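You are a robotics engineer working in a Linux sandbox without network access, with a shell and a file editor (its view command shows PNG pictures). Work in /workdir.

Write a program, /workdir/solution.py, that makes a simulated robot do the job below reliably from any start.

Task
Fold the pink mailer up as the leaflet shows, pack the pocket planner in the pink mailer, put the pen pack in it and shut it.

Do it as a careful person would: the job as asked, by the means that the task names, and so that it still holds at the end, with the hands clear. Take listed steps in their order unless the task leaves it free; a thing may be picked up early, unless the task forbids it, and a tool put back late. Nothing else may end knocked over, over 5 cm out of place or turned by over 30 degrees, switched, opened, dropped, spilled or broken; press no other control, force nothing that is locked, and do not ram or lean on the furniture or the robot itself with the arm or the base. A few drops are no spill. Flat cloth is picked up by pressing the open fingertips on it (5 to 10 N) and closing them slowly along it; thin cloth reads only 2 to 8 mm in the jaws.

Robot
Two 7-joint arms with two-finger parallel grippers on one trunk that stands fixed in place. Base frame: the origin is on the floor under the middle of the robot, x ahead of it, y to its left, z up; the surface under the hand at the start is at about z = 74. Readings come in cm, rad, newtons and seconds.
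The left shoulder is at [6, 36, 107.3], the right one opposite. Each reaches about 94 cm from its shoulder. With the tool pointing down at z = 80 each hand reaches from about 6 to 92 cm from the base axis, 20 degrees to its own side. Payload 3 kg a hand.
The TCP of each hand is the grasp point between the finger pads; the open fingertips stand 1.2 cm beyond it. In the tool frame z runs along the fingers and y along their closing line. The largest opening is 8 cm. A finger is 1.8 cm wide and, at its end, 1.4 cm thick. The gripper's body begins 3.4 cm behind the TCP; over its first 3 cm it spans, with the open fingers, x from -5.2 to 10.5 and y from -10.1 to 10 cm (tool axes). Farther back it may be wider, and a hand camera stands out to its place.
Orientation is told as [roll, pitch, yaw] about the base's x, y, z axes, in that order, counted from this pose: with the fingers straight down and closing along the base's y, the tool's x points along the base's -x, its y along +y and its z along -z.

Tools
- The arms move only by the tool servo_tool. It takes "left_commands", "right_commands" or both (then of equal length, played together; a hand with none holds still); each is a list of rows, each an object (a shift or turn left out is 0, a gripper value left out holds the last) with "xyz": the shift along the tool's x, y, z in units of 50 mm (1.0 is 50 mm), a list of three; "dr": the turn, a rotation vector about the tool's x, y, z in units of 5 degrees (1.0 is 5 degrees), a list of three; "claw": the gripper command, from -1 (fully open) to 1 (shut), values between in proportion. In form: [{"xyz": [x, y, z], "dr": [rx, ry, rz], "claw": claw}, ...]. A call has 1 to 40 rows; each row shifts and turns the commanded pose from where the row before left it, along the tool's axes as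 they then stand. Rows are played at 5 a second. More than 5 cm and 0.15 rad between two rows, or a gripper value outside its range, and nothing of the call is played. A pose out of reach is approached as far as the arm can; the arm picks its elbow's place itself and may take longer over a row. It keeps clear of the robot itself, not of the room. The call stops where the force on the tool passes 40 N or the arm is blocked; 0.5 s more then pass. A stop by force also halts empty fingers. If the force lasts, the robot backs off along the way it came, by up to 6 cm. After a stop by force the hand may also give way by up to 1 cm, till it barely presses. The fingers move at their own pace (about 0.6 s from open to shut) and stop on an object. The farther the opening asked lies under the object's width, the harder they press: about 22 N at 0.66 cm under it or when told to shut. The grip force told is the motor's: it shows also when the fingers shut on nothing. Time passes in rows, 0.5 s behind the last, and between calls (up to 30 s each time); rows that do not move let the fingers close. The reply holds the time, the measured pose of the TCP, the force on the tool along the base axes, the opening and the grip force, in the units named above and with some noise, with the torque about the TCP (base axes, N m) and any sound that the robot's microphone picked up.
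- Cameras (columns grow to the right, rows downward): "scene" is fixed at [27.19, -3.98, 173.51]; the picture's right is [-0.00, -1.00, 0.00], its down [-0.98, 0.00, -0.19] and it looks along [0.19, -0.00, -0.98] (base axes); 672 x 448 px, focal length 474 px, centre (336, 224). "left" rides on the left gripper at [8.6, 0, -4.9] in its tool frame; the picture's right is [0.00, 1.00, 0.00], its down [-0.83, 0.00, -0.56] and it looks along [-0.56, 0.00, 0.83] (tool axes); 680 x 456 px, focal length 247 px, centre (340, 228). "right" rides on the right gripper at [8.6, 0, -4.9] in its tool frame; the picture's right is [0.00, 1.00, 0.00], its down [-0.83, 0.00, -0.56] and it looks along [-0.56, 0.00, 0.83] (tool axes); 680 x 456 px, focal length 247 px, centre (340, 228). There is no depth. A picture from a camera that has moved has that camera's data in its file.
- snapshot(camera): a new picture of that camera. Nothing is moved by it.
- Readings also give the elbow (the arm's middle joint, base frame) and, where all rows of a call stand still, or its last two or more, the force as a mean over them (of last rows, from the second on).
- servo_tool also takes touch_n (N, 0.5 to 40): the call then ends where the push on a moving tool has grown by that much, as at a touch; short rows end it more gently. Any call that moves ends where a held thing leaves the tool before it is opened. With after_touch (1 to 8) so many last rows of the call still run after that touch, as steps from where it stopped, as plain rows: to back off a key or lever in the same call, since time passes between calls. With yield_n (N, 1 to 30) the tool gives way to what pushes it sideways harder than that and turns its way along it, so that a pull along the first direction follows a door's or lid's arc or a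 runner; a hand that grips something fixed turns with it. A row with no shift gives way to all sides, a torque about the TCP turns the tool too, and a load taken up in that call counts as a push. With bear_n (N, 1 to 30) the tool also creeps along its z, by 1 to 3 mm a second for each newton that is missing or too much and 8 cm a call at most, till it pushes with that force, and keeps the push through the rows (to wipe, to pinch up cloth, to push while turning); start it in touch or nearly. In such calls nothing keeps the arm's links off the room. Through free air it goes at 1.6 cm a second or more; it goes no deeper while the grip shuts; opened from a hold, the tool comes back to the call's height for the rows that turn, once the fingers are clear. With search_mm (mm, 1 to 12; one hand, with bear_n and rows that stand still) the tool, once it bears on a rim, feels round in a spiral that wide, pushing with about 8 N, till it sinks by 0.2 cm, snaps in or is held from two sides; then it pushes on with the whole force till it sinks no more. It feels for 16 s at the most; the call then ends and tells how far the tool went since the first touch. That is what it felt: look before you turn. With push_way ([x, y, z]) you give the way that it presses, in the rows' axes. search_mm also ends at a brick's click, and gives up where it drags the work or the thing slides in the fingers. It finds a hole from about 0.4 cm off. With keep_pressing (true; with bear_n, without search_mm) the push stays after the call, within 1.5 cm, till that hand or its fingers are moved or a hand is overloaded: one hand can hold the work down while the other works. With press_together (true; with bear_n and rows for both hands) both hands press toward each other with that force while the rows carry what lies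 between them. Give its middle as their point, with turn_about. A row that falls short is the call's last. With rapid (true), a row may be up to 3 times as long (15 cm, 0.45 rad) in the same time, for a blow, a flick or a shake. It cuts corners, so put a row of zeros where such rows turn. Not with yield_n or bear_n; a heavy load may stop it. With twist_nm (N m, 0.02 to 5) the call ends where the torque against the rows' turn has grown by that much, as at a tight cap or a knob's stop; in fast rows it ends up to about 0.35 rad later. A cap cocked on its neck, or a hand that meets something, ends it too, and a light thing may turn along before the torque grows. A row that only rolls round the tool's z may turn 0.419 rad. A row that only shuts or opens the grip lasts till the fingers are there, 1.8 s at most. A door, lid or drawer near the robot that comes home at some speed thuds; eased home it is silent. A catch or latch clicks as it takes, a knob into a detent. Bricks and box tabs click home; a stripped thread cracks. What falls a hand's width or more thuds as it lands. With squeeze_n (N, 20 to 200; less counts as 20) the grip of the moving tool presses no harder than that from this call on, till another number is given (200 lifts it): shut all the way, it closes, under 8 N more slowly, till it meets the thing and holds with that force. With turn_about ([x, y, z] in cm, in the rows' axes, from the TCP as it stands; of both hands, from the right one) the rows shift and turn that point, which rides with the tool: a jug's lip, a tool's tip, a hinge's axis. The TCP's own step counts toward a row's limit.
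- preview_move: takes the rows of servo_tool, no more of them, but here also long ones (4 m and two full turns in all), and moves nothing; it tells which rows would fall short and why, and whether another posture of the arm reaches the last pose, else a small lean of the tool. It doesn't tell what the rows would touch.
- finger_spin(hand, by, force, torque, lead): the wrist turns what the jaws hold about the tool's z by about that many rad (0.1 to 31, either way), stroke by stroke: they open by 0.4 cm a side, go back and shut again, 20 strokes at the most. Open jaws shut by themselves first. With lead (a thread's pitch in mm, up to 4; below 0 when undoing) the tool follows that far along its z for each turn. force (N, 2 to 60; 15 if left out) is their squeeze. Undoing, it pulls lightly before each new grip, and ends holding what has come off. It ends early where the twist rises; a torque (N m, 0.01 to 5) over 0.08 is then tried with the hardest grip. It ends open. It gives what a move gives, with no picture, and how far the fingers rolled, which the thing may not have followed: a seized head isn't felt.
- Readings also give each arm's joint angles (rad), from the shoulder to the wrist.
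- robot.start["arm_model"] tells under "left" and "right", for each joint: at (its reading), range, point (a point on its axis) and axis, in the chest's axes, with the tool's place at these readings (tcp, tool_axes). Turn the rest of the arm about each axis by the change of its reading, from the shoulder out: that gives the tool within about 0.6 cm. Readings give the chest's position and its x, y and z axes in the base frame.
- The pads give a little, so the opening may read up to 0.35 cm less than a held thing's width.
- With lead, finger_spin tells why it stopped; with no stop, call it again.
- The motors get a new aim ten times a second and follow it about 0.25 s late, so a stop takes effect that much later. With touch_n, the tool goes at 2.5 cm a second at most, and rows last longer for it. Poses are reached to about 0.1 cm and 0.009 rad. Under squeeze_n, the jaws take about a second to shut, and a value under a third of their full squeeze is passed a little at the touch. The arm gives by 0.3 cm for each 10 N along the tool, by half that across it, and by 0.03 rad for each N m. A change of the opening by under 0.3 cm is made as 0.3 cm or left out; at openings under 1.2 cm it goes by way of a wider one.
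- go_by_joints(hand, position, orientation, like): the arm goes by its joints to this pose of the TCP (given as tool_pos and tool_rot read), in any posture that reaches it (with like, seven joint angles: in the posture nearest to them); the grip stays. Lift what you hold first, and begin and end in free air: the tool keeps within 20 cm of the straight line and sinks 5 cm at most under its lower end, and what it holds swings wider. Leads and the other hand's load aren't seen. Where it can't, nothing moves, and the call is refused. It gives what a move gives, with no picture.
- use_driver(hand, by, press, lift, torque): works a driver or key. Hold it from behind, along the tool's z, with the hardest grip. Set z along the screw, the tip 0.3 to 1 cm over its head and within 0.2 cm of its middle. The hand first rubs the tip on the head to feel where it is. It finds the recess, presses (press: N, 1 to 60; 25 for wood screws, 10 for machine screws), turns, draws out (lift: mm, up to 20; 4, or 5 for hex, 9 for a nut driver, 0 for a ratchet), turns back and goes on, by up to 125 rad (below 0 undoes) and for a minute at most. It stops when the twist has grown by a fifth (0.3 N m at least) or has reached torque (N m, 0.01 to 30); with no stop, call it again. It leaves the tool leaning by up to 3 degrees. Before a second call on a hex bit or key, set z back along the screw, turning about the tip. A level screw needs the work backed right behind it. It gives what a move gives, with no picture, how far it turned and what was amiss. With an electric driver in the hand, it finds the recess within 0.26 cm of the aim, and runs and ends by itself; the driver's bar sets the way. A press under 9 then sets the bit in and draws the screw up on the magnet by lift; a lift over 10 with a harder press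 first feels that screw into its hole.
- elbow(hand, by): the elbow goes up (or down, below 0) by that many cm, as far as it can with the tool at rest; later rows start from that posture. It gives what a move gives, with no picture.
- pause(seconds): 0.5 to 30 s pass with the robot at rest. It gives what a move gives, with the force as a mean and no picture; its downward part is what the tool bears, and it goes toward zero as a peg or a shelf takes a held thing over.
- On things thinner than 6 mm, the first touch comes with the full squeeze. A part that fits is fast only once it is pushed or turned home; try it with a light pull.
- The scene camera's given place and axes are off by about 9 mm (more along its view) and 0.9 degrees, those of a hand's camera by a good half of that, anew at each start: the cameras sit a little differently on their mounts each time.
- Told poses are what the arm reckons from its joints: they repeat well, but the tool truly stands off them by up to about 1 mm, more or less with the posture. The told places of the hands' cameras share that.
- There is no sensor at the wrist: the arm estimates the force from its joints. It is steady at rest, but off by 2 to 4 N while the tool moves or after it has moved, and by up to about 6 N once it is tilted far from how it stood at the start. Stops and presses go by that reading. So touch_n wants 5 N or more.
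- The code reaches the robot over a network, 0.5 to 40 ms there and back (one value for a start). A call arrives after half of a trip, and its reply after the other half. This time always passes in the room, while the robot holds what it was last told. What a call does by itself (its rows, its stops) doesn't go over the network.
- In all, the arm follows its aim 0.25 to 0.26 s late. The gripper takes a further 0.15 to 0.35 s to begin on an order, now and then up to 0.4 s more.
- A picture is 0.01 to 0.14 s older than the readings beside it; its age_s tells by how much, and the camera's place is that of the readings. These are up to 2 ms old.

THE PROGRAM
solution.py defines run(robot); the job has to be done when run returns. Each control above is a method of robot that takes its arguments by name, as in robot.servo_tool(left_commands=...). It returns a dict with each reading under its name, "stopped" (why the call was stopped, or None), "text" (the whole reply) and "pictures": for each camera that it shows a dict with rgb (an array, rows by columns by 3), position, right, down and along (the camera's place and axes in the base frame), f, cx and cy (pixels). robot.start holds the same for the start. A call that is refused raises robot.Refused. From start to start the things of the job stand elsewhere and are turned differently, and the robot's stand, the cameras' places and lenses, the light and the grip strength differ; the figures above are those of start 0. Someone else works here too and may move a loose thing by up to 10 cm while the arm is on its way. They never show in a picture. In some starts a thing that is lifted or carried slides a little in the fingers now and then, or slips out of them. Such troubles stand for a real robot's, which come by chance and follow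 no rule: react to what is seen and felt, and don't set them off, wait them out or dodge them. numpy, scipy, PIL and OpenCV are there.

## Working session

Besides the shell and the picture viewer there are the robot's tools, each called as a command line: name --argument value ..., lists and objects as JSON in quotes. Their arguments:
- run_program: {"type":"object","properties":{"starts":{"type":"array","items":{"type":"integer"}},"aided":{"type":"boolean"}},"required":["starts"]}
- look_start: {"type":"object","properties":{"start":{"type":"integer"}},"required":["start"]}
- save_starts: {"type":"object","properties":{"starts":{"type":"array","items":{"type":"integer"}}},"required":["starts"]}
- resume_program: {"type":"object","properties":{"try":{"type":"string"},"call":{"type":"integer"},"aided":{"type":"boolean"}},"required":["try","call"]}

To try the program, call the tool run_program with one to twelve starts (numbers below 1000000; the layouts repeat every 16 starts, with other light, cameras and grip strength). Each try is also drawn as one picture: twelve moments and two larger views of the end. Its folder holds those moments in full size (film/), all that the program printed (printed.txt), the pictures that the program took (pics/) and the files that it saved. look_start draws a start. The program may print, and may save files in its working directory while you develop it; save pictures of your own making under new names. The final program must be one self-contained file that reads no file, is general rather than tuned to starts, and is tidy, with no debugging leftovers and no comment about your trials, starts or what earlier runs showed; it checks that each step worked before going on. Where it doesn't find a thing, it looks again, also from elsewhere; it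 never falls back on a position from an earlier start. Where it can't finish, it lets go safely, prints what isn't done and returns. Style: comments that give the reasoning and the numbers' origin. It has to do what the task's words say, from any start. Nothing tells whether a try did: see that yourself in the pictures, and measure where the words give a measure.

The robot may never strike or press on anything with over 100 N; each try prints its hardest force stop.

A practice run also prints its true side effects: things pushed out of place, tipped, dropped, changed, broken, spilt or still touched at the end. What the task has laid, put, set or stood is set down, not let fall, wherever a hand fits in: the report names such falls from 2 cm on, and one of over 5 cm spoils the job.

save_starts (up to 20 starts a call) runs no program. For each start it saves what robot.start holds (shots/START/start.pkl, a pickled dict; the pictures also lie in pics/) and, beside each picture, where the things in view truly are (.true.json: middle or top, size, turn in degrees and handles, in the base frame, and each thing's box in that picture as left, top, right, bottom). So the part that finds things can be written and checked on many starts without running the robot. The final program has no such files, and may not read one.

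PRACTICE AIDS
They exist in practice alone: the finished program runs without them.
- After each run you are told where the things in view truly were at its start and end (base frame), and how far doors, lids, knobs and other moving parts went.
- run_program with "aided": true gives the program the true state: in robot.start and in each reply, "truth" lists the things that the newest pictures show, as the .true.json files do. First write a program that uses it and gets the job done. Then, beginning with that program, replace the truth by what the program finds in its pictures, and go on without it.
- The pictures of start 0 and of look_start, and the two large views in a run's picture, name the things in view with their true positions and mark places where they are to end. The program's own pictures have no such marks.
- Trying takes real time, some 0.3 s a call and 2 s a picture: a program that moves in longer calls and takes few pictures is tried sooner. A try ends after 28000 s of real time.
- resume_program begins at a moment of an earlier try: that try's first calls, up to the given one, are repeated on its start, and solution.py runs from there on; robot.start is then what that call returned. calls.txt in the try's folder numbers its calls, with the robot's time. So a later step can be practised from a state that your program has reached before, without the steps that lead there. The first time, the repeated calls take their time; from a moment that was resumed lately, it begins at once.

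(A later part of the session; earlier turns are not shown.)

run_program --starts '[96,97,98,99,100,101,102,103]' --aided true

```text
start 96: the program ran to its end; ended at 726 s after 401 calls; force stops 2, the hardest at 47 N; side effects: none; picture: runs/097_start96/film.png
truly, at the start (base frame, cm): pink mailer middle [50.2, 11.2, 74.1], turned 143.0 degrees; pocket planner middle [39.5, -23.7, 75.2], turned -91.0 degrees; pink mailer inside top [49.9, 10.8, 74.3], turned 143.0 degrees; pen pack middle [49.3, -24.3, 75.2], turned -96.0 degrees; pink mailer front wall middle [55.2, 17.8, 74.1], turned to 0.0 degrees (shut 90.0, open 0.0); pink mailer right front ear middle [46.5, 24.3, 74.1], turned to -0.0 degrees (shut 90.0, open 0.0); pink mailer left front ear middle [63.8, 11.1, 74.1], turned to -0.0 degrees (shut 90.0, open 0.0); pink mailer right outer wall middle [40.8, 18.3, 74.1], turned to -0.0 degrees (shut 90.0, open 0.0); mailer leaflet middle [83.9, 8.0, 87.3], turned -87.0 degrees; pink mailer left outer wall middle [59.5, 4.0, 74.1], turned to -0.0 degrees (shut 90.0, open 0.0); order tray middle [44.3, -24.0, 74.5], turned -93.0 degrees; pink mailer right wall top middle [38.2, 20.3, 74.1], turned to 0.0 degrees (shut 90.0, open 0.0); pink mailer left wall top middle [62.2, 2.0, 74.1], turned to 0.0 degrees (shut 90.0, open 0.0); pink mailer right inner wall middle [35.6, 22.3, 74.1], turned to 0.0 degrees (shut 90.0, open 0.0); pink mailer left inner wall middle [64.7, 0.0, 74.1], turned to 0.0 degrees (shut 90.0, open 0.0); pink mailer back wall middle [45.1, 4.5, 74.1], turned to -0.0 degrees (shut 90.0, open 0.0)
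truly, at the end (base frame, cm): pink mailer middle [53.2, 10.3, 74.1], turned 81.0 degrees; pocket planner middle [51.8, 6.2, 78.2], turned -90.0 degrees; pink mailer inside top [52.8, 10.4, 74.3], turned 81.0 degrees; pen pack middle [49.3, -24.3, 75.2], turned -96.0 degrees; pink mailer right lid wing middle [46.4, 19.3, 85.1], turned to 87.1 degrees (shut 90.0, open 0.0); pink mailer right wall top middle [54.5, 18.7, 80.0], turned to 90.7 degrees (shut 90.0, open 0.0); pink mailer right outer wall middle [54.6, 19.0, 77.1], turned to 89.5 degrees (shut 90.0, open 0.0); pink mailer right inner wall middle [54.5, 18.3, 77.1], turned to 88.6 degrees (shut 90.0, open 0.0); pink mailer tuck flap middle [40.6, 12.3, 89.3], turned to 66.1 degrees (shut 90.0, open 0.0); pink mailer lid middle [43.8, 11.8, 83.4], turned to -49.1 degrees (shut 90.0, open 0.0); pink mailer front wall middle [58.5, 9.5, 77.1], turned to 90.0 degrees (shut 90.0, open 0.0); pink mailer back wall middle [47.8, 11.1, 77.1], turned to 89.2 degrees (shut 90.0, open 0.0); pink mailer left lid wing middle [43.9, 3.8, 85.1], turned to 85.9 degrees (shut 90.0, open 0.0); pink mailer left wall top middle [51.9, 1.9, 80.0], turned to 93.2 degrees (shut 90.0, open 0.0); order tray middle [44.3, -24.0, 74.5], turned -93.0 degrees; mailer leaflet middle [83.9, 8.0, 87.3], turned -87.0 degrees
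truly, parts that move: pink mailer front wall turns from 90 (shut) to 0 (open) degrees: 0 at the start, -20.2 to 144 on the way, 90 at the end; pink mailer right front ear turns from 90 (shut) to 0 (open) degrees: -0 at the start, -16.5 to 158.8 on the way, 89.5 at the end; pink mailer left front ear turns from 90 (shut) to 0 (open) degrees: -0 at the start, -16.5 to 159.3 on the way, 89.5 at the end; pink mailer right outer wall turns from 90 (shut) to 0 (open) degrees: -0 at the start, -1.7 to 90.4 on the way, 89.5 at the end; pink mailer left outer wall turns from 90 (shut) to 0 (open) degrees: -0 at the start, -0.4 to 90.2 on the way, 89.5 at the end; pink mailer right wall top turns from 90 (shut) to 0 (open) degrees: 0 at the start, -0.1 to 93.7 on the way, 90.7 at the end; pink mailer left wall top turns from 90 (shut) to 0 (open) degrees: 0 at the start, -0.4 to 98.7 on the way, 93.2 at the end; pink mailer right inner wall turns from 90 (shut) to 0 (open) degrees: 0 at the start, 0 to 100 on the way, 88.6 at the end
finding the things #1-35  depth 73.0 18.0 [-0.14  0.27 -0.13  0.51  0.48 -0.88] [ 0.25  0.11 -0.23  0.39  0.13 -0.7 ]
raising the front wall #36-81 F=3
Trouble while raising the front wall: front stands at 2 degrees.
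raising the front wall #82-107 F=68
raising the back wall #108-128 F=89 B=70
creasing the walls #129-157 F=84 f+=-4 f-=-4 B=86 b-=-11 b+=-11
  REFUSED 169 go_by_joints was refused: it found no way there; nothing moved  [35.69 31.35 86.82] [-2.19  1.38  1.32  2.94 -1.3   0.9  -0.9 ] [ 0.   -0.61 -1.44] [-1.92  1.09  1.62  2.71 -0.75  0.95 -1.08]
folding the left back ear #158-176 F=90 B=78 b+=88
folding the left front ear #177-185 f+=89
folding the right back ear #186-205 b-=90
folding the right front ear #206-214 f-=90
  NOTE 240 heard: click, click
  NOTE 241 STOP stopped in row 8 (left hand): the force on the tool passed its limit at 40 N (the readings
folding the left side wall #215-246 O+=90 T+=91 I+=88 B=88
  NOTE 273 heard: click, click
folding the right side wall #247-279 O-=90 T-=89 I-=90
setting the box by the tray #280-285 
bending the wings #286-307 W+=60 W-=60
creasing the wings #308-332 W+=87 W-=86
folding the tuck #333-359 L=-51 T=66
  NOTE 371 STOP stopped in row 8 (right hand): the force on the tool passed its limit at 47 N (the reading
packing the pocket planner #360-371 T-=93 I-=86 W-=90
   pocket planner [0.62 0.04 6.6 ] -2 t7 pen pack [-29.21   2.84   1.2 ] -8 t0
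Trouble while packing the pocket planner: stopped in row 8 (right hand): the force on the tool passed its limit at 47 N (the readings are from after the stop); the commanded pose is now the measured one.
packing the pocket planner #375-388 W-=86
   pocket planner [-4.2   0.75  4.2 ] 9 t38 pen pack [-34.72  -1.57   1.2 ] 3 t0
Trouble while packing the pocket planner: the pocket planner is not to be found.
packing the pocket planner #389-400 
   pocket planner [-4.16  0.59  4.2 ] 9 t38 pen pack [-34.67  -1.84   1.2 ] 3 t0
Trouble while packing the pocket planner: the pocket planner is not to be found.
Not done: packing the pocket planner, packing the pen pack, raising the lid, shutting the lid.

start 97: the program ran to its end; ended at 897 s after 509 calls; force stops 5, the hardest at 56 N; side effects: none; picture: runs/097_start97/film.png
truly, at the start (base frame, cm): pink mailer middle [54.0, 7.7, 74.1], turned 6.0 degrees; pocket planner middle [54.4, -24.8, 75.2], turned -108.0 degrees; pink mailer inside top [54.0, 8.1, 74.3], turned 6.0 degrees; pen pack middle [63.6, -28.1, 75.2], turned -113.0 degrees; order tray middle [58.9, -26.4, 74.5], turned -110.0 degrees; pink mailer right back ear middle [63.9, 17.1, 74.1], turned to 0.0 degrees (shut 90.0, open 0.0); pink mailer right wall top middle [69.0, 9.4, 74.1], turned to 0.0 degrees (shut 90.0, open 0.0); pink mailer right outer wall middle [65.8, 9.1, 74.1], turned to -0.0 degrees (shut 90.0, open 0.0); pink mailer right inner wall middle [72.2, 9.8, 74.1], turned to 0.0 degrees (shut 90.0, open 0.0); pink mailer right lid wing middle [62.0, 25.3, 74.1], turned to 0.0 degrees (shut 90.0, open 0.0); pink mailer back wall middle [53.1, 16.1, 74.1], turned to -0.0 degrees (shut 90.0, open 0.0);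 pink mailer right front ear middle [65.7, 0.8, 74.1], turned to -0.0 degrees (shut 90.0, open 0.0); pink mailer lid middle [52.2, 24.2, 74.1], turned to -0.0 degrees (shut 90.0, open 0.0); pink mailer front wall middle [54.9, -0.5, 74.1], turned to 0.0 degrees (shut 90.0, open 0.0); pink mailer tuck flap middle [51.3, 32.0, 74.1], turned to -0.0 degrees (shut 90.0, open 0.0); pink mailer left back ear middle [42.3, 14.7, 74.1], turned to 0.0 degrees (shut 90.0, open 0.0)
truly, at the end (base frame, cm): pink mailer middle [58.7, 2.4, 74.1], turned 107.0 degrees; pocket planner middle [57.2, 2.1, 75.1], turned -76.0 degrees; pink mailer inside top [58.3, 2.3, 74.3], turned 107.0 degrees; pen pack middle [56.6, 2.7, 76.8], turned -76.0 degrees; pink mailer back wall middle [53.6, 0.9, 77.1], turned to 91.3 degrees (shut 90.0, open 0.0); pink mailer lid middle [58.7, 2.4, 79.8], turned to 91.2 degrees (shut 90.0, open 0.0); pink mailer right wall top middle [56.2, 10.6, 80.0], turned to 94.1 degrees (shut 90.0, open 0.0); pink mailer right lid wing middle [56.3, 9.8, 77.7], turned to 88.7 degrees (shut 90.0, open 0.0); pink mailer right inner wall middle [56.3, 10.2, 77.1], turned to 85.4 degrees (shut 90.0, open 0.0); pink mailer right outer wall middle [56.1, 10.9, 77.1], turned to 89.6 degrees (shut 90.0, open 0.0); pink mailer left wall top middle [61.2, -5.7, 80.1], turned to 88.5 degrees (shut 90.0, open 0.0); pink mailer left lid wing middle [60.9, -5.0, 77.7], turned to 89.0 degrees (shut 90.0, open 0.0); pink mailer left inner wall middle [61.1, -5.3, 77.2], turned to 90.8 degrees (shut 90.0, open 0.0); pink mailer left outer wall middle [61.3, -6.0, 77.1], turned to 89.5 degrees (shut 90.0, open 0.0); pink mailer tuck flap middle [63.6, 4.0, 77.0], turned to 88.3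 degrees (shut 90.0, open 0.0); pink mailer front wall middle [63.9, 4.1, 77.1], turned to 89.1 degrees (shut 90.0, open 0.0)
truly, parts that move: pink mailer right back ear turns from 90 (shut) to 0 (open) degrees: 0 at the start, -27.8 to 154.4 on the way, 89.5 at the end; pink mailer right wall top turns from 90 (shut) to 0 (open) degrees: 0 at the start, -0.2 to 96.7 on the way, 94.1 at the end; pink mailer right outer wall turns from 90 (shut) to 0 (open) degrees: -0 at the start, -1.9 to 90.4 on the way, 89.6 at the end; pink mailer right inner wall turns from 90 (shut) to 0 (open) degrees: 0 at the start, -0.4 to 107.6 on the way, 85.4 at the end; pink mailer right lid wing turns from 90 (shut) to 0 (open) degrees: 0 at the start, -0.7 to 143.3 on the way, 88.7 at the end; pink mailer back wall turns from 90 (shut) to 0 (open) degrees: -0 at the start, -0 to 148.2 on the way, 91.3 at the end; pink mailer right front ear turns from 90 (shut) to 0 (open) degrees: -0 at the start, -11.8 to 157.4 on the way, 89.5 at the end; pink mailer lid turns from 90 (shut) to 0 (open) degrees: -0 at the start, -88.7 to 91.3 on the way, 91.2 at the end
ding the right side wall #284-320 O-=90 T-=89 I-=91
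setting the box by the tray #321-326 
bending the wings #327-348 W+=61 W-=59
creasing the wings #349-372 W+=84 W-=88
folding the tuck #373-399 L=-51 T=66
packing the pocket planner #400-414 
   pocket planner [-0.43  0.58  1.1 ] 0 t0 pen pack [-31.75 -10.99   1.2 ] -21 t0
packing the pen pack #415-431 
   pocket planner [-0.36  0.54  1.1 ] 1 t0 pen pack [0.21 1.07 2.8 ] 2 t0
  MOVED 446 pocket planner [53.4, 3.6, 75.1] [56.6, 2.3, 75.1]
  MOVED 446 pen pack [53.0, 4.3, 76.8] [55.9, 2.9, 76.8]
raising the lid #432-455 T+=95 I+=85 B=91 L=6
  REFUSED 472 go_by_joints was refused: it found no way there; nothing moved  [47.92  3.88 90.69] [ 1.19  0.32 -0.44  2.12 -0.29  0.98  0.8 ] [ 0.44 -0.03 -0.15] [ 2.01  0.56 -1.22  2.46 -0.41  0.23  1.6 ]
  REFUSED 473 go_by_joints was refused: it found no way there; nothing moved  [50.13  8.09 93.42] [ 0.28  0.35  0.32  1.93 -0.15  1.31  0.  ] [ 0.01  0.44 -0.68] [ 1.5   0.39 -0.77  2.14 -0.13  0.94  0.7 ]
  NOTE 474 left hand out of reach, approached as far as the arm can: row 1 (row 1: the arm would meet the other arm; short by 0.9 cm and 0.12
shutting the lid #456-474 W+=88 L=91 T=89
Trouble while shutting the lid: a pose is out of reach.
  NOTE 476 left hand out of reach, approached as far as the arm can: row 1 (row 1: the arm would meet the other arm; short by 1.4 cm and 0.0 
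  NOTE 477 left hand out of reach, approached as far as the arm can: row 1 (row 1: the arm would meet the other arm; short by 2.3 cm and 0.0 
  NOTE 487 STOP stopped in row 2 (right hand): the force on the tool passed its limit at 56 N (the reading
shutting the lid #481-487 
Trouble while shutting the lid: stopped in row 2 (right hand): the force on the tool passed its limit at 56 N (the readings are from after the stop); the commanded pose is now the measured one.
  NOTE 490 left hand out of reach, approached as far as the arm can: row 4 (row 4: the arm would meet the other arm; short by 2.5 cm and 0.0 
  NOTE 500 STOP stopped in row 2 (right hand): the force on the tool passed its limit at 45 N (the reading
shutting the lid #494-500 
Trouble while shutting the lid: stopped in row 2 (right hand): the force on the tool passed its limit at 45 N (the readings are from after the stop); the commanded pose is now the measured one.
  NOTE 503 left hand out of reach, approached as far as the arm can: row 3 (row 3: the arm would meet the other arm; short by 0.3 cm and 0.0 
Not done: shutting the lid.

start 98: the program ran to its end; ended at 717 s after 390 calls; force stops 3, the hardest at 40 N; side effects: none; picture: runs/097_start98/film.png
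truly, at the start (base frame, cm): pink mailer middle [44.0, 10.1, 74.1], turned -131.0 degrees; pocket planner middle [46.1, -23.1, 75.2], turned -120.0 degrees; pink mailer inside top [44.3, 9.8, 74.3], turned -131.0 degrees; pen pack middle [54.4, -28.3, 75.2], turned -125.0 degrees; order tray middle [50.2, -25.6, 74.5], turned -122.0 degrees; pink mailer left outer wall middle [51.8, 18.9, 74.1], turned to -0.0 degrees (shut 90.0, open 0.0); pink mailer left wall top middle [54.0, 21.4, 74.1], turned to 0.0 degrees (shut 90.0, open 0.0); pink mailer left inner wall middle [56.1, 23.8, 74.1], turned to 0.0 degrees (shut 90.0, open 0.0); pink mailer left front ear middle [45.0, 23.6, 74.1], turned to -0.0 degrees (shut 90.0, open 0.0); pink mailer left back ear middle [57.3, 12.8, 74.1], turned to 0.0 degrees (shut 90.0, open 0.0); pink mailer front wall middle [37.7, 15.6, 74.1], turned to 0.0 degrees (shut 90.0, open 0.0); pink mailer back wall middle [50.3, 4.5, 74.1], turned to -0.0 degrees (shut 90.0, open 0.0); pink mailer left lid wing middle [62.9, 6.5, 74.1], turned to 0.0 degrees (shut 90.0, open 0.0); pink mailer right lid wing middle [49.9, -8.3, 74.1], turned to 0.0 degrees (shut 90.0, open 0.0); pink mailer lid middle [56.4, -0.9, 74.1], turned to -0.0 degrees (shut 90.0, open 0.0); pink mailer tuck flap middle [62.2, -6.1, 74.1], turned to -0.0 degrees (shut 90.0, open 0.0)
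truly, at the end (base frame, cm): pink mailer middle [51.2, 5.1, 79.5], turned 91.0 degrees; pocket planner middle [46.1, -23.1, 75.2], turned -120.0 degrees; pink mailer inside top [51.0, 5.1, 79.1], turned 91.0 degrees; pen pack middle [54.4, -28.3, 75.2], turned -125.0 degrees; pink mailer right outer wall middle [48.1, 13.9, 79.8], turned to 89.5 degrees (shut 90.0, open 0.0); pink mailer right inner wall middle [48.0, 13.2, 79.8], turned to 90.3 degrees (shut 90.0, open 0.0); pink mailer right wall top middle [45.2, 13.5, 80.0], turned to 89.0 degrees (shut 90.0, open 0.0); pink mailer left outer wall middle [48.4, -3.8, 79.8], turned to 89.5 degrees (shut 90.0, open 0.0); pink mailer left inner wall middle [48.4, -3.1, 79.8], turned to 90.7 degrees (shut 90.0, open 0.0); pink mailer front wall middle [48.7, 5.1, 85.1], turned to 90.1 degrees (shut 90.0, open 0.0); pink mailer left wall top middle [45.5, -3.5, 80.0], turned to 88.6 degrees (shut 90.0, open 0.0); pink mailer right lid wing middle [39.4, 12.7, 76.5], turned to 86.8 degrees (shut 90.0, open 0.0); order tray middle [50.2, -25.6, 74.5], turned -122.0 degrees; pink mailer left lid wing middle [39.7, -3.0, 76.5], turned to 85.8 degrees (shut 90.0, open 0.0); pink mailer back wall middle [47.8, 5.0, 74.3], turned to 89.6 degrees (shut 90.0, open 0.0); pink mailer lid middle [39.7, 4.9, 74.3], turned to -6.2 degrees (shut 90.0, open 0.0)
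truly, parts that move: pink mailer left outer wall turns from 90 (shut) to 0 (open) degrees: -0 at the start, -0.5 to 90.4 on the way, 89.5 at the end; pink mailer left wall top turns from 90 (shut) to 0 (open) degrees: 0 at the start, -0.4 to 99.4 on the way, 88.6 at the end; pink mailer left inner wall turns from 90 (shut) to 0 (open) degrees: 0 at the start, 0 to 109.2 on the way, 90.7 at the end; pink mailer left front ear turns from 90 (shut) to 0 (open) degrees: -0 at the start, -19.3 to 159 on the way, 89.5 at the end; pink mailer left back ear turns from 90 (shut) to 0 (open) degrees: 0 at the start, -22.5 to 160.9 on the way, 89.5 at the end; pink mailer front wall turns from 90 (shut) to 0 (open) degrees: 0 at the start, -20 to 145.2 on the way, 90.1 at the end; pink mailer back wall turns from 90 (shut) to 0 (open) degrees: -0 at the start, -0 to 146.1 on the way, 89.6 at the end; pink mailer left lid wing turns from 90 (shut) to 0 (open) degrees: 0 at the start, -1.5 to 147.5 on the way, 85.8 at the end
finding the things #1-33  depth 77.5 18.0 [-0.33 -0.46  0.14  0.02 -0.13 -1.36] [-0.1  -0.21  0.17 -0.23  0.09  1.47]
  confirm 42 0.59 [-0.05  0.19 -0.03]
raising the front wall #34-77 F=67
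raising the back wall #78-98 F=89 B=69
  NOTE 104 STOP stopped in row 5 (right hand): the force on the tool passed its limit at 40 N (the reading
creasing the walls #99-104 F=40
Trouble while creasing the walls: stopped in row 5 (right hand): the force on the tool passed its limit at 40 N (the readings are from after the stop); the commanded pose is now the measured one.
creasing the walls #111-137 b-=-8 F=83 B=85 b+=-8
Trouble while creasing the walls: back stands at 82 degrees.
  OVERRIDE 164 False 0.68 [-0.19  0.07 -0.04] L 6/0
creasing the walls #138-164 f-=-6 F=86 f+=-6
  OVERRIDE 168 False 0.66 [0. 0. 0.]
  REFUSED 176 go_by_joints was refused: it found no way there; nothing moved  [38.66 31.17 86.82] [-2.    1.08  1.37  2.89 -1.05  0.6  -1.  ] [-0.   -0.61 -1.44] [-1.82  0.93  1.64  2.62 -0.63  0.84 -1.16]
folding the left back ear #165-183 F=90 B=77 b+=87
folding the left front ear #184-192 f+=89
folding the right back ear #193-212 b-=90
folding the right front ear #213-221 f-=89
  NOTE 248 heard: click, click
folding the left side wall #222-253 B=88 O+=90 T+=90 I+=90
  NOTE 279 STOP stopped in row 7 (right hand): the force on the tool passed its limit at 40 N (the reading
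  NOTE 280 STOP stopped in row 3 (right hand): the force on the tool passed its limit at 40 N (the reading
  NOTE 284 heard: click, click
folding the right side wall #254-290 O-=90 T-=89 I-=91
setting the box by the tray #291-296 
bending the wings #297-318 W-=59 W+=61
creasing the wings #319-342 W-=86 W+=87
  OVERRIDE 369 False 0.08 [2.92 0.75 0.2 ] L -51/-6 T 66/55
folding the tuck #343-369 L=-6 T=55
Trouble while folding the tuck: lid stands at -6 degrees.
  OVERRIDE 373 False 0.53 [0. 0. 0.]
  confirm 376 0.13 [0. 0. 0.]
folding the tuck #370-376 
Trouble while folding the tuck: the mailer has moved.
  OVERRIDE 383 False 0.54 [0. 0. 0.]
  confirm 386 0.11 [0. 0. 0.]
folding the tuck #380-386 
Trouble while folding the tuck: the mailer has moved.
Not done: folding the tuck, packing the pocket planner, packing the pen pack, raising the lid, shutting the lid.

start 99: the program ran to its end; ended at 197 s after 129 calls; force stops 3, the hardest at 40 N; side effects: none; picture: runs/097_start99/film.png
truly, at the start (base frame, cm): pink mailer middle [60.9, 18.0, 74.1], turned 40.0 degrees; pocket planner middle [55.7, -27.4, 75.2], turned -76.0 degrees; pink mailer inside top [60.7, 18.3, 74.3], turned 40.0 degrees; pen pack middle [65.3, -25.4, 75.2], turned -81.0 degrees; pink mailer back wall middle [55.6, 24.5, 74.1], turned to -0.0 degrees (shut 90.0, open 0.0); order tray middle [60.4, -26.4, 74.5], turned -78.0 degrees; pink mailer left back ear middle [47.3, 17.4, 74.1], turned to 0.0 degrees (shut 90.0, open 0.0); pink mailer lid middle [50.4, 30.8, 74.1], turned to -0.0 degrees (shut 90.0, open 0.0); pink mailer left outer wall middle [51.8, 10.5, 74.1], turned to -0.0 degrees (shut 90.0, open 0.0); pink mailer right back ear middle [64.1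, 31.3, 74.1], turned to 0.0 degrees (shut 90.0, open 0.0); pink mailer front wall middle [66.2, 11.6, 74.1], turned to 0.0 degrees (shut 90.0, open 0.0); pink mailer right outer wall middle [70.0, 25.5, 74.1], turned to -0.0 degrees (shut 90.0, open 0.0); pink mailer left lid wing middle [42.8, 24.5, 74.1], turned to 0.0 degrees (shut 90.0, open 0.0); pink mailer left wall top middle [49.3, 8.4, 74.1], turned to 0.0 degrees (shut 90.0, open 0.0); pink mailer right lid wing middle [58.0, 37.1, 74.1], turned to 0.0 degrees (shut 90.0, open 0.0); pink mailer left front ear middle [57.8, 4.8, 74.1], turned to -0.0 degrees (shut 90.0, open 0.0)
truly, at the end (base frame, cm): pink mailer middle [54.6, 21.7, 74.1], turned 176.0 degrees; pocket planner middle [55.7, -27.4, 75.2], turned -76.0 degrees; pink mailer inside top [54.6, 21.3, 74.3], turned 176.0 degrees; pink mailer back wall middle [54.0, 13.4, 74.1], turned to 0.0 degrees (shut 90.0, open 0.0); pink mailer front wall middle [55.3, 30.0, 74.2], turned to 1.0 degrees (shut 90.0, open 0.0); pink mailer lid middle [53.3, 5.2, 74.2], turned to 0.1 degrees (shut 90.0, open 0.0); pink mailer left back ear middle [64.8, 12.7, 74.2], turned to 0.2 degrees (shut 90.0, open 0.0); pink mailer right back ear middle [43.1, 14.4, 74.2], turned to 0.1 degrees (shut 90.0, open 0.0); pink mailer right front ear middle [44.4, 30.7, 74.2], turned to -0.1 degrees (shut 90.0, open 0.0); pink mailer left front ear middle [66.1, 29.1, 74.2], turned to 0.0 degrees (shut 90.0, open 0.0); pink mailer left outer wall middle [66.4, 20.8, 74.2], turned to 0.1 degrees (shut 90.0, open 0.0); pink mailer right outer wall middle [42.8, 22.6, 74.2], turned to 0.1 degrees (shut 90.0, open 0.0); pink mailer left lid wing middle [63.1, 4.4, 74.2],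 turned to 0.1 degrees (shut 90.0, open 0.0); pink mailer right lid wing middle [43.5, 5.9, 74.2], turned to 0.0 degrees (shut 90.0, open 0.0); pink mailer left wall top middle [69.6, 20.5, 74.2], turned to -0.0 degrees (shut 90.0, open 0.0); pink mailer right wall top middle [39.6, 22.9, 74.2], turned to 0.2 degrees (shut 90.0, open 0.0)
truly, parts that move: pink mailer back wall turns from 90 (shut) to 0 (open) degrees: -0 at the start, -0 to 0.1 on the way, 0 at the end; pink mailer left back ear turns from 90 (shut) to 0 (open) degrees: 0 at the start, 0 to 0.2 on the way, 0.2 at the end; pink mailer lid turns from 90 (shut) to 0 (open) degrees: -0 at the start, -0 to 0.3 on the way, 0.1 at the end; pink mailer left outer wall turns from 90 (shut) to 0 (open) degrees: -0 at the start, -0 to 0.1 on the way, 0.1 at the end; pink mailer right back ear turns from 90 (shut) to 0 (open) degrees: 0 at the start, 0 to 0.1 on the way, 0.1 at the end; pink mailer front wall turns from 90 (shut) to 0 (open) degrees: 0 at the start, 0 to 8.5 on the way, 1 at the end; pink mailer right outer wall turns from 90 (shut) to 0 (open) degrees: -0 at the start, -0 to 0.1 on the way, 0.1 at the end; pink mailer left lid wing turns from 90 (shut) to 0 (open) degrees: 0 at the start, 0 to 0.1 on the way, 0.1 at the end
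finding the things #1-30  depth 89.5 18.0 [-0.2  -0.44 -0.17  0.22 -0.01 -0.68] [-0.23  0.05  0.13 -0.24 -0.65 -0.31]
  NOTE 82 STOP stopped in row 8 (right hand): the force on the tool passed its limit at 40 N (the reading
raising the front wall #31-82 F=3
Trouble while raising the front wall: stopped in row 8 (right hand): the force on the tool passed its limit at 40 N (the readings are from after the stop); the commanded pose is now the measured one.
  NOTE 102 STOP stopped in row 8 (right hand): the force on the tool passed its limit at 40 N (the reading
raising the front wall #89-102 
Trouble while raising the front wall: stopped in row 8 (right hand): the force on the tool passed its limit at 40 N (the readings are from after the stop); the commanded pose is now the measured one.
  NOTE 123 STOP stopped in row 2 (right hand): the force on the tool passed its limit at 40 N (the reading
raising the front wall #109-123 
Trouble while raising the front wall: stopped in row 2 (right hand): the force on the tool passed its limit at 40 N (the readings are from after the stop); the commanded pose is now the measured one.
Not done: raising the front wall, raising the back wall, creasing the walls, folding the left back ear, folding the left front ear, folding the right back ear, folding the right front ear, folding the left side wall, folding the right side wall, setting the box by the tray, bending the wings, creasing the wings, folding the tuck, packing the pocket planner, packing the pen pack, raising the lid, shutting the lid.

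start 100: the program ran to its end; ended at 683 s after 385 calls; force stops 1, the hardest at 52 N; side effects: none; picture: runs/097_start100/film.png
truly, at the start (base frame, cm): pink mailer middle [53.8, 14.5, 74.1], turned -131.0 degrees; pocket planner middle [44.9, -30.7, 75.2], turned -99.0 degrees; pink mailer inside top [54.1, 14.2, 74.3], turned -131.0 degrees; pen pack middle [54.6, -32.5, 75.2], turned -104.0 degrees; order tray middle [49.6, -31.6, 74.5], turned -101.0 degrees; pink mailer left back ear middle [67.1, 17.2, 74.1], turned to 0.0 degrees (shut 90.0, open 0.0); pink mailer back wall middle [60.1, 8.9, 74.1], turned to -0.0 degrees (shut 90.0, open 0.0); pink mailer left lid wing middle [72.8, 10.9, 74.1], turned to 0.0 degrees (shut 90.0, open 0.0); pink mailer left outer wall middle [61.6, 23.3, 74.1], turned to -0.0 degrees (shut 90.0, open 0.0); pink mailer left wall top middle [63.8, 25.8, 74.1], turned to 0.0 degrees (shut 90.0, open 0.0); pink mailer lid middle [66.2, 3.5, 74.1], turned to -0.0 degrees (shut 90.0, open 0.0); pink mailer left inner wall middle [65.9, 28.2, 74.1], turned to 0.0 degrees (shut 90.0, open 0.0); pink mailer left front ear middle [54.8, 28.1, 74.1], turned to -0.0 degrees (shut 90.0, open 0.0); pink mailer tuck flap middle [72.1, -1.6, 74.1], turned to -0.0 degrees (shut 90.0, open 0.0); pink mailer front wall middle [47.6, 20.0, 74.1], turned to 0.0 degrees (shut 90.0, open 0.0); pink mailer right lid wing middle [59.7, -3.9, 74.1], turned to 0.0 degrees (shut 90.0, open 0.0)
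truly, at the end (base frame, cm): pink mailer middle [57.6, 10.0, 74.1], turned 74.0 degrees; pocket planner middle [55.4, 5.9, 78.3], turned -96.0 degrees; pink mailer inside top [57.3, 10.1, 74.3], turned 74.0 degrees; pen pack middle [54.5, -32.5, 75.2], turned -104.0 degrees; pink mailer right lid wing middle [52.0, 19.7, 85.1], turned to 87.3 degrees (shut 90.0, open 0.0); pink mailer right wall top middle [60.0, 18.1, 80.1], turned to 88.7 degrees (shut 90.0, open 0.0); pink mailer right outer wall middle [60.1, 18.5, 77.1], turned to 89.5 degrees (shut 90.0, open 0.0); pink mailer right inner wall middle [59.9, 17.8, 77.2], turned to 90.6 degrees (shut 90.0, open 0.0); pink mailer tuck flap middle [45.4, 13.4, 89.3], turned to 66.3 degrees (shut 90.0, open 0.0); pink mailer lid middle [48.5, 12.6, 83.5], turned to -48.8 degrees (shut 90.0, open 0.0); order tray middle [49.6, -31.6, 74.5], turned -101.0 degrees; pink mailer front wall middle [62.8, 8.5, 77.1], turned to 90.1 degrees (shut 90.0, open 0.0); pink mailer back wall middle [52.4, 11.4, 77.1], turned to 89.3 degrees (shut 90.0, open 0.0); pink mailer left lid wing middle [47.7, 4.6, 85.1], turned to 85.2 degrees (shut 90.0, open 0.0); pink mailer left wall top middle [55.3, 1.8, 80.0], turned to 93.5 degrees (shut 90.0, open 0.0); pink mailer left inner wall middle [55.4, 2.1, 77.1], turned to 85.8 degrees (shut 90.0, open 0.0)
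truly, parts that move: pink mailer left back ear turns from 90 (shut) to 0 (open) degrees: 0 at the start, -25.4 to 159.5 on the way, 89.5 at the end; pink mailer back wall turns from 90 (shut) to 0 (open) degrees: -0 at the start, -0 to 147.1 on the way, 89.3 at the end; pink mailer left lid wing turns from 90 (shut) to 0 (open) degrees: 0 at the start, -1.5 to 146.2 on the way, 85.2 at the end; pink mailer left outer wall turns from 90 (shut) to 0 (open) degrees: -0 at the start, -0.6 to 90.3 on the way, 89.5 at the end; pink mailer left wall top turns from 90 (shut) to 0 (open) degrees: 0 at the start, -0.3 to 99.3 on the way, 93.5 at the end; pink mailer lid turns from 90 (shut) to 0 (open) degrees: -0 at the start, -88.4 to 1.7 on the way, -48.8 at the end; pink mailer left inner wall turns from 90 (shut) to 0 (open) degrees: 0 at the start, 0 to 99 on the way, 85.8 at the end; pink mailer left front ear turns from 90 (shut) to 0 (open) degrees: -0 at the start, -14.8 to 159.3 on the way, 89.5 at the end
finding the things #1-31  depth 85.0 18.0 [-0.21 -0.04  0.25  0.03 -0.16 -1.06] [-0.23 -0.36 -0.32 -0.32  0.8  -0.15]
raising the front wall #32-75 F=68
raising the back wall #76-95 B=69 F=89
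creasing the walls #96-123 b-=-10 B=86 F=83 b+=-10
  REFUSED 135 go_by_joints was refused: it found no way there; nothing moved  [38.54 31.24 86.82] [-2.01  1.1   1.36  2.89 -1.06  0.62 -0.99] [ 0.   -0.61 -1.44] [-1.83  0.94  1.64  2.62 -0.63  0.85 -1.16]
folding the left back ear #124-142 B=78 F=90 b+=87
folding the left front ear #143-151 f+=90
folding the right back ear #152-171 b-=89
folding the right front ear #172-180 f-=89
  NOTE 227 heard: click, click
folding the left side wall #181-232 B=88 O+=90 T+=89 I+=90
  NOTE 260 heard: click, click
folding the right side wall #233-264 O-=90 T-=90 I-=90
setting the box by the tray #265-270 
bending the wings #271-292 W-=61 W+=59
creasing the wings #293-316 W-=85 W+=88
folding the tuck #317-343 L=-51 T=66
  NOTE 355 STOP stopped in row 8 (right hand): the force on the tool passed its limit at 52 N (the reading
packing the pocket planner #344-355 T-=94 I-=86
   pocket planner [ 0.49 -0.05  7.  ] -2 t1 pen pack [-37.1   -0.54   1.2 ] -13 t0
Trouble while packing the pocket planner: stopped in row 8 (right hand): the force on the tool passed its limit at 52 N (the readings are from after the stop); the commanded pose is now the measured one.
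packing the pocket planner #359-372 
   pocket planner [-4.57  1.06  4.3 ] 10 t39 pen pack [-41.75  -8.56   1.2 ] 2 t0
Trouble while packing the pocket planner: the pocket planner is not to be found.
packing the pocket planner #373-384 
   pocket planner [-4.51  0.92  4.3 ] 10 t39 pen pack [-41.63  -8.94   1.2 ] 2 t0
Trouble while packing the pocket planner: the pocket planner is not to be found.
Not done: packing the pocket planner, packing the pen pack, raising the lid, shutting the lid.

start 101: the program ran to its end; ended at 815 s after 450 calls; force stops 3, the hardest at 43 N; side effects: none; picture: runs/097_start101/film.png
truly, at the start (base frame, cm): pink mailer middle [49.0, 5.9, 74.1], turned 23.0 degrees; pocket planner middle [49.8, -25.6, 75.2], turned -81.0 degrees; pink mailer inside top [48.9, 6.2, 74.3], turned 23.0 degrees; pen pack middle [59.5, -24.4, 75.2], turned -86.0 degrees; order tray middle [54.6, -25.0, 74.5], turned -83.0 degrees; pink mailer back wall middle [45.7, 13.6, 74.1], turned to -0.0 degrees (shut 90.0, open 0.0); pink mailer right back ear middle [55.8, 17.7, 74.1], turned to 0.0 degrees (shut 90.0, open 0.0); pink mailer right outer wall middle [59.9, 10.5, 74.1], turned to -0.0 degrees (shut 90.0, open 0.0); pink mailer right wall top middle [62.9, 11.8, 74.1], turned to 0.0 degrees (shut 90.0, open 0.0); pink mailer lid middle [42.5, 21.1, 74.1], turned to -0.0 degrees (shut 90.0, open 0.0); pink mailer front wall middle [52.3, -1.8, 74.1], turned to 0.0 degrees (shut 90.0, open 0.0); pink mailer right lid wing middle [51.5, 25.0, 74.1], turned to 0.0 degrees (shut 90.0, open 0.0); pink mailer right front ear middle [62.3, 2.6, 74.1], turned to -0.0 degrees (shut 90.0, open 0.0); pink mailer right inner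 wall middle [65.9, 13.1, 74.1], turned to 0.0 degrees (shut 90.0, open 0.0); pink mailer left back ear middle [35.8, 9.1, 74.1], turned to 0.0 degrees (shut 90.0, open 0.0); pink mailer left outer wall middle [38.2, 1.2, 74.1], turned to -0.0 degrees (shut 90.0, open 0.0)
truly, at the end (base frame, cm): pink mailer middle [62.1, 3.6, 74.1], turned 131.0 degrees; pocket planner middle [60.8, 1.8, 75.1], turned -52.0 degrees; pink mailer inside top [61.8, 3.3, 74.3], turned 131.0 degrees; pen pack middle [59.3, 2.9, 76.8], turned -54.0 degrees; pink mailer left lid wing middle [65.4, -3.9, 85.0], turned to 87.2 degrees (shut 90.0, open 0.0); pink mailer tuck flap middle [61.0, 2.6, 91.2], turned to 65.9 degrees (shut 90.0, open 0.0); pink mailer right lid wing middle [55.0, 7.9, 85.0], turned to 84.8 degrees (shut 90.0, open 0.0); pink mailer left wall top middle [67.7, -2.8, 80.1], turned to 89.2 degrees (shut 90.0, open 0.0); pink mailer lid middle [58.6, 0.5, 85.3], turned to 6.3 degrees (shut 90.0, open 0.0); pink mailer right wall top middle [56.5, 10.0, 80.0], turned to 93.3 degrees (shut 90.0, open 0.0); pink mailer left outer wall middle [67.9, -3.1, 77.1], turned to 89.5 degrees (shut 90.0, open 0.0); pink mailer left inner wall middle [67.5, -2.5, 77.2], turned to 90.1 degrees (shut 90.0, open 0.0); pink mailer right front ear middle [58.8, 12.0, 77.0], turned to 89.5 degrees (shut 90.0, open 0.0); pink mailer right outer wall middle [56.3, 10.3, 77.1], turned to 89.5 degrees (shut 90.0, open 0.0); pink mailer right inner wall middle [56.7, 9.7, 77.1], turned to 85.9 degrees (shut 90.0, open 0.0); pink mailer back wall middle [58.1, 0.1, 77.1], turned to 90.8 degrees (shut 90.0, open 0.0)
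truly, parts that move: pink mailer back wall turns from 90 (shut) to 0 (open) degrees: -0 at the start, -0 to 147 on the way, 90.8 at the end; pink mailer right back ear turns from 90 (shut) to 0 (open) degrees: 0 at the start, -25.1 to 156.4 on the way, 89.5 at the end; pink mailer right outer wall turns from 90 (shut) to 0 (open) degrees: -0 at the start, -1.2 to 90.4 on the way, 89.5 at the end; pink mailer right wall top turns from 90 (shut) to 0 (open) degrees: 0 at the start, -0.1 to 96 on the way, 93.3 at the end; pink mailer lid turns from 90 (shut) to 0 (open) degrees: -0 at the start, -88.9 to 37.4 on the way, 6.3 at the end; pink mailer front wall turns from 90 (shut) to 0 (open) degrees: 0 at the start, -19.5 to 143.6 on the way, 90.1 at the end; pink mailer right lid wing turns from 90 (shut) to 0 (open) degrees: 0 at the start, -0.1 to 146.2 on the way, 84.8 at the end; pink mailer right front ear turns from 90 (shut) to 0 (open) degrees: -0 at the start, -14.9 to 158.6 on the way, 89.5 at the end
he front wall #31-93 F=69
raising the back wall #94-114 B=70 F=89
  NOTE 120 STOP stopped in row 5 (right hand): the force on the tool passed its limit at 40 N (the reading
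creasing the walls #115-120 F=38
Trouble while creasing the walls: stopped in row 5 (right hand): the force on the tool passed its limit at 40 N (the readings are from after the stop); the commanded pose is now the measured one.
creasing the walls #127-152 B=86 b+=-10 F=83 b-=-10
  REFUSED 164 go_by_joints was refused: it found no way there; nothing moved  [38.5  31.13 86.82] [-2.01  1.1   1.36  2.89 -1.07  0.62 -0.98] [-0.   -0.61 -1.44] [-1.83  0.94  1.64  2.63 -0.64  0.85 -1.15]
folding the left back ear #153-171 B=78 b+=88 F=89
folding the left front ear #172-180 f+=89
folding the right back ear #181-200 b-=89
folding the right front ear #201-209 f-=90
  NOTE 236 STOP stopped in row 6 (left hand): the force on the tool passed its limit at 42 N (the readings
  NOTE 237 STOP stopped in row 3 (left hand): the force on the tool passed its limit at 43 N (the readings
  NOTE 246 heard: click, click
folding the left side wall #210-251 B=88 O+=90 T+=90 I+=90
  NOTE 282 heard: click, click
folding the right side wall #252-288 O-=90 T-=89 I-=90
setting the box by the tray #289-294 
bending the wings #295-316 W+=61 W-=60
creasing the wings #317-340 W+=85 W-=88
folding the tuck #341-367 L=-51 T=66
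packing the pocket planner #368-382 
   pocket planner [-0.66  0.43  1.1 ] 1 t0 pen pack [-28.58  -5.85   1.2 ] 5 t0
packing the pen pack #383-399 
   pocket planner [-1.55  0.29  1.1 ] 3 t0 pen pack [0.21 1.08 2.8 ] 1 t0
  MOVED 414 pocket planner [53.6, 3.6, 75.1] [57.0, 2.3, 75.1]
  MOVED 414 pen pack [53.0, 5.4, 76.8] [55.8, 3.8, 76.8]
raising the lid #400-423 B=91 T+=95 L=6 I+=86
Trouble while raising the lid: lid stands at 9 degrees.
  MOVED 437 pocket planner [56.9, 2.1, 75.1] [60.8, 1.9, 75.1]
  MOVED 437 pen pack [55.8, 3.6, 76.8] [59.2, 3.0, 76.8]
raising the lid #424-446 
Trouble while raising the lid: lid stands at 9 degrees.
  REFUSED 447 go_by_joints was refused: it found no way there; nothing moved  [ 78.07  -7.32 102.53] [ 0.1   1.15  0.59  0.47 -0.09  1.83 -2.19] [ 0.   -0.56  2.64] [-0.29  0.68  0.7   1.4   0.1   1.4  -1.95]
  NOTE 448 right hand out of reach, approached as far as the arm can: row 2 (row 2: the arm is stretched; short by 1.5 cm and 0.052 rad)
raising the lid #447-448 
Trouble while raising the lid: a pose is out of reach.
Not done: raising the lid, shutting the lid.

start 102: the program ran to its end; ended at 715 s after 394 calls; force stops 5, the hardest at 48 N; side effects: none; picture: runs/097_start102/film.png
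truly, at the start (base frame, cm): pink mailer middle [53.4, 13.2, 74.1], turned -13.0 degrees; pocket planner middle [44.6, -28.0, 75.2], turned -99.0 degrees; pink mailer inside top [53.5, 13.6, 74.3], turned -13.0 degrees; pen pack middle [54.2, -29.9, 75.2], turned -104.0 degrees; order tray middle [49.3, -28.9, 74.5], turned -101.0 degrees; pink mailer back wall middle [55.3, 21.4, 74.1], turned to -0.0 degrees (shut 90.0, open 0.0); pink mailer right back ear middle [65.8, 18.7, 74.1], turned to 0.0 degrees (shut 90.0, open 0.0); pink mailer lid middle [57.1, 29.3, 74.1], turned to -0.0 degrees (shut 90.0, open 0.0); pink mailer right outer wall middle [64.9, 10.5, 74.1], turned to -0.0 degrees (shut 90.0, open 0.0); pink mailer left back ear middle [44.7, 23.7, 74.1], turned to 0.0 degrees (shut 90.0, open 0.0); pink mailer right lid wing middle [66.8, 27.1, 74.1], turned to 0.0 degrees (shut 90.0, open 0.0); pink mailer front wall middle [51.5, 5.1, 74.1], turned to 0.0 degrees (shut 90.0, open 0.0); pink mailer left outer wall middle [41.9, 15.9, 74.1], turned to -0.0 degrees (shut 90.0, open 0.0); pink mailer right wall top middle [68.1, 9.8, 74.1], turned to 0.0 degrees (shut 90.0, open 0.0); pink mailer left lid wing middle [47.6, 31.6, 74.1], turned to 0.0 degrees (shut 90.0, open 0.0); pink mailer right front ear middle [62.1, 2.8, 74.1], turned to -0.0 degrees (shut 90.0, open 0.0)
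truly, at the end (base frame, cm): pink mailer middle [57.0, 10.2, 74.1], turned 74.0 degrees; pocket planner middle [55.2, 6.7, 78.0], turned -102.0 degrees; pink mailer inside top [56.7, 10.3, 74.3], turned 74.0 degrees; pen pack middle [54.2, -29.9, 75.2], turned -104.0 degrees; pink mailer right lid wing middle [51.5, 19.9, 85.2], turned to 87.2 degrees (shut 90.0, open 0.0); pink mailer right wall top middle [59.3, 18.4, 80.1], turned to 90.2 degrees (shut 90.0, open 0.0); pink mailer right outer wall middle [59.4, 18.7, 77.1], turned to 89.5 degrees (shut 90.0, open 0.0); pink mailer right inner wall middle [59.2, 18.1, 77.1], turned to 89.1 degrees (shut 90.0, open 0.0); pink mailer right back ear middle [56.4, 19.2, 77.0], turned to 89.5 degrees (shut 90.0, open 0.0); pink mailer tuck flap middle [45.0, 13.6, 89.5], turned to 65.8 degrees (shut 90.0, open 0.0); pink mailer lid middle [48.0, 12.8, 83.5], turned to -47.6 degrees (shut 90.0, open 0.0); pink mailer front wall middle [62.2, 8.8, 77.1], turned to 90.0 degrees (shut 90.0, open 0.0); order tray middle [49.3, -28.9, 74.5], turned -101.0 degrees; pink mailer back wall middle [51.8, 11.7, 77.1], turned to 89.3 degrees (shut 90.0, open 0.0); pink mailer left lid wing middle [47.2, 4.8, 85.2], turned to 86.0 degrees (shut 90.0, open 0.0); pink mailer left wall top middle [54.7, 2.0, 80.0], turned to 93.2 degrees (shut 90.0, open 0.0)
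truly, parts that move: pink mailer back wall turns from 90 (shut) to 0 (open) degrees: -0 at the start, -0 to 147.3 on the way, 89.3 at the end; pink mailer right back ear turns from 90 (shut) to 0 (open) degrees: 0 at the start, -26.2 to 157.4 on the way, 89.5 at the end; pink mailer lid turns from 90 (shut) to 0 (open) degrees: -0 at the start, -87.9 to 1.8 on the way, -47.6 at the end; pink mailer right outer wall turns from 90 (shut) to 0 (open) degrees: -0 at the start, -1.3 to 90.4 on the way, 89.5 at the end; pink mailer left back ear turns from 90 (shut) to 0 (open) degrees: 0 at the start, -26.2 to 158.4 on the way, 89.5 at the end; pink mailer right lid wing turns from 90 (shut) to 0 (open) degrees: 0 at the start, -0.3 to 150.3 on the way, 87.2 at the end; pink mailer front wall turns from 90 (shut) to 0 (open) degrees: 0 at the start, -19.4 to 143.6 on the way, 90 at the end; pink mailer left outer wall turns from 90 (shut) to 0 (open) degrees: -0 at the start, -0.5 to 90.4 on the way, 89.5 at the end
finding the things #1-30  depth 79.5 18.0 [ 0.3   0.14  0.48 -0.48  0.03 -0.27] [-0.24  0.1  -0.58  0.65 -0.2  -0.64]
raising the front wall #31-93 F=67
raising the back wall #94-113 B=69 F=89
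creasing the walls #114-141 B=86 b+=-11 b-=-11 F=83
  REFUSED 153 go_by_joints was refused: it found no way there; nothing moved  [38.38 30.8  86.82] [-2.01  1.13  1.35  2.89 -1.12  0.63 -0.94] [-0.   -0.61 -1.43] [-1.82  0.95  1.63  2.63 -0.66  0.85 -1.12]
folding the left back ear #142-160 B=78 b+=88 F=90
folding the left front ear #161-169 f+=90
folding the right back ear #170-189 b-=88
folding the right front ear #190-198 f-=89
  NOTE 225 STOP stopped in row 6 (left hand): the force on the tool passed its limit at 47 N (the readings
  NOTE 226 STOP stopped in row 3 (left hand): the force on the tool passed its limit at 48 N (the readings
  NOTE 232 heard: click, click
folding the left side wall #199-235 B=88 O+=90 T+=91 I+=89
  NOTE 261 STOP stopped in row 6 (right hand): the force on the tool passed its limit at 40 N (the reading
  NOTE 262 STOP stopped in row 3 (right hand): the force on the tool passed its limit at 40 N (the reading
  NOTE 266 heard: click, click
folding the right side wall #236-272 O-=90 T-=89 I-=90
setting the box by the tray #273-278 
  confirm 289 0.61 [-0.14 -0.01 -0.  ]
bending the wings #279-300 W+=60 W-=60
creasing the wings #301-324 W+=88 W-=86
folding the tuck #325-351 L=-51 T=66
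  NOTE 364 STOP stopped in row 8 (right hand): the force on the tool passed its limit at 40 N (the reading
packing the pocket planner #352-364 T-=94 I-=86
   pocket planner [ 0.36 -0.12  6.6 ] -2 t9 pen pack [-34.94  -0.07   1.2 ] -14 t0
Trouble while packing the pocket planner: stopped in row 8 (right hand): the force on the tool passed its limit at 40 N (the readings are from after the stop); the commanded pose is now the measured one.
  OVERRIDE 369 False 0.70 [-2.82 -5.16  3.08]
packing the pocket planner #368-381 L=-48
   pocket planner [-3.85  0.8   4.  ] 4 t38 pen pack [-39.39  -8.02   1.2 ] 2 t0
Trouble while packing the pocket planner: the pocket planner is not to be found.
packing the pocket planner #382-393 
   pocket planner [-3.81  0.58  4.  ] 4 t38 pen pack [-39.27  -8.54   1.2 ] 2 t0
Trouble while packing the pocket planner: the pocket planner is not to be found.
Not done: packing the pocket planner, packing the pen pack, raising the lid, shutting the lid.

start 103: the program ran to its end; ended at 171 s after 110 calls; force stops 1, the hardest at 40 N; side effects: none; picture: runs/097_start103/film.png
truly, at the start (base frame, cm): pink mailer middle [56.9, 20.4, 74.1], turned 123.0 degrees; pocket planner middle [55.8, -19.8, 75.2], turned -97.0 degrees; pink mailer inside top [56.6, 20.2, 74.3], turned 123.0 degrees; pen pack middle [65.5, -21.3, 75.2], turned -102.0 degrees; order tray middle [60.6, -20.5, 74.5], turned -99.0 degrees; pink mailer right outer wall middle [50.4, 30.3, 74.1], turned to -0.0 degrees (shut 90.0, open 0.0); pink mailer right wall top middle [48.6, 33.1, 74.1], turned to 0.0 degrees (shut 90.0, open 0.0); pink mailer right front ear middle [57.8, 34.0, 74.1], turned to -0.0 degrees (shut 90.0, open 0.0);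 pink mailer right back ear middle [44.1, 25.0, 74.1], turned to 0.0 degrees (shut 90.0, open 0.0); pink mailer right inner wall middle [46.9, 35.8, 74.1], turned to 0.0 degrees (shut 90.0, open 0.0); pink mailer front wall middle [63.8, 25.0, 74.1], turned to 0.0 degrees (shut 90.0, open 0.0); pink mailer back wall middle [49.9, 15.9, 74.1], turned to -0.0 degrees (shut 90.0, open 0.0); pink mailer right lid wing middle [37.6, 19.6, 74.1], turned to 0.0 degrees (shut 90.0, open 0.0); pink mailer left inner wall middle [66.9, 5.1, 74.1], turned to 0.0 degrees (shut 90.0, open 0.0); pink mailer lid middle [43.0, 11.4, 74.1], turned to -0.0 degrees (shut 90.0, open 0.0); pink mailer left lid wing middle [48.4, 3.1, 74.1], turned to 0.0 degrees (shut 90.0, open 0.0)
truly, at the end (base frame, cm): pink mailer middle [55.0, 25.6, 74.2], turned 175.0 degrees; pocket planner middle [55.8, -19.8, 75.2], turned -97.0 degrees; pink mailer inside top [55.0, 25.2, 74.3], turned 175.0 degrees; pen pack middle [65.5, -21.3, 75.2], turned -102.0 degrees; pink mailer back wall middle [54.3, 17.3, 74.2], turned to 0.0 degrees (shut 90.0, open 0.0); pink mailer front wall middle [55.6, 32.1, 76.8], turned to 66.4 degrees (shut 90.0, open 0.0); pink mailer lid middle [53.6, 9.1, 74.2], turned to -0.0 degrees (shut 90.0, open 0.0); pink mailer left back ear middle [65.1, 16.5, 74.2], turned to 0.1 degrees (shut 90.0, open 0.0); pink mailer right back ear middle [43.5, 18.4, 74.2], turned to 0.0 degrees (shut 90.0, open 0.0); pink mailer left front ear middle [66.4, 31.1, 76.7], turned to 0.1 degrees (shut 90.0, open 0.0); pink mailer right front ear middle [44.8, 33.0, 76.7], turned to 0.0 degrees (shut 90.0, open 0.0); pink mailer left outer wall middle [66.8, 24.6, 74.2], turned to 0.1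 degrees (shut 90.0, open 0.0); pink mailer right outer wall middle [43.3, 26.6, 74.2], turned to 0.2 degrees (shut 90.0, open 0.0); pink mailer left lid wing middle [63.4, 8.2, 74.2], turned to 0.1 degrees (shut 90.0, open 0.0); pink mailer right lid wing middle [43.7, 9.9, 74.2], turned to 0.0 degrees (shut 90.0, open 0.0); pink mailer left wall top middle [70.0, 24.3, 74.2], turned to -0.0 degrees (shut 90.0, open 0.0)
truly, parts that move: pink mailer right outer wall turns from 90 (shut) to 0 (open) degrees: -0 at the start, -0 to 0.4 on the way, 0.2 at the end; pink mailer right wall top turns from 90 (shut) to 0 (open) degrees: 0 at the start, 0 to 0.2 on the way, 0.1 at the end; pink mailer right front ear turns from 90 (shut) to 0 (open) degrees: -0 at the start, -0 to -0 on the way, 0 at the end; pink mailer right back ear turns from 90 (shut) to 0 (open) degrees: 0 at the start, 0 to 0 on the way, 0 at the end; pink mailer right inner wall turns from 90 (shut) to 0 (open) degrees: 0 at the start, 0 to 0 on the way, -0 at the end; pink mailer front wall turns from 90 (shut) to 0 (open) degrees: 0 at the start, 0 to 121 on the way, 66.4 at the end; pink mailer back wall turns from 90 (shut) to 0 (open) degrees: -0 at the start, -0 to 0.2 on the way, 0 at the end; pink mailer right lid wing turns from 90 (shut) to 0 (open) degrees: 0 at the start, 0 to 0 on the way, 0 at the end
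finding the things #1-31  depth 88.5 21.270829686406913 [-0.57 -0.35 -0.07 -0.17 -0.39  1.55] [ 0.61 -0.64  0.39  0.16  0.38  0.13]
  NOTE 68 STOP stopped in row 15 (right hand): the force on the tool passed its limit at 40 N (the readin
raising the front wall #32-68 F=67
Trouble while raising the front wall: stopped in row 15 (right hand): the force on the tool passed its limit at 40 N (the readings are from after the stop); the commanded pose is now the measured one.
  OVERRIDE 78 False 0.63 [-0.16  0.04  0.17]
  confirm 83 0.52 [-0.11 -0.22  0.02]
  confirm 86 0.35 [-0.11 -0.22  0.02]
raising the front wall #75-86 
Trouble while raising the front wall: the mailer has moved.
  OVERRIDE 96 False 0.64 [-0.01 -0.22  0.02]
  confirm 101 0.50 [-0.09 -0.07  0.02]
  confirm 104 0.36 [-0.09 -0.17  0.02]
raising the front wall #93-104 
Trouble while raising the front wall: the mailer has moved.
Not done: raising the front wall, raising the back wall, creasing the walls, folding the left back ear, folding the left front ear, folding the right back ear, folding the right front ear, folding the left side wall, folding the right side wall, setting the box by the tray, bending the wings, creasing the wings, folding the tuck, packing the pocket planner, packing the pen pack, raising the lid, shutting the lid.
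```

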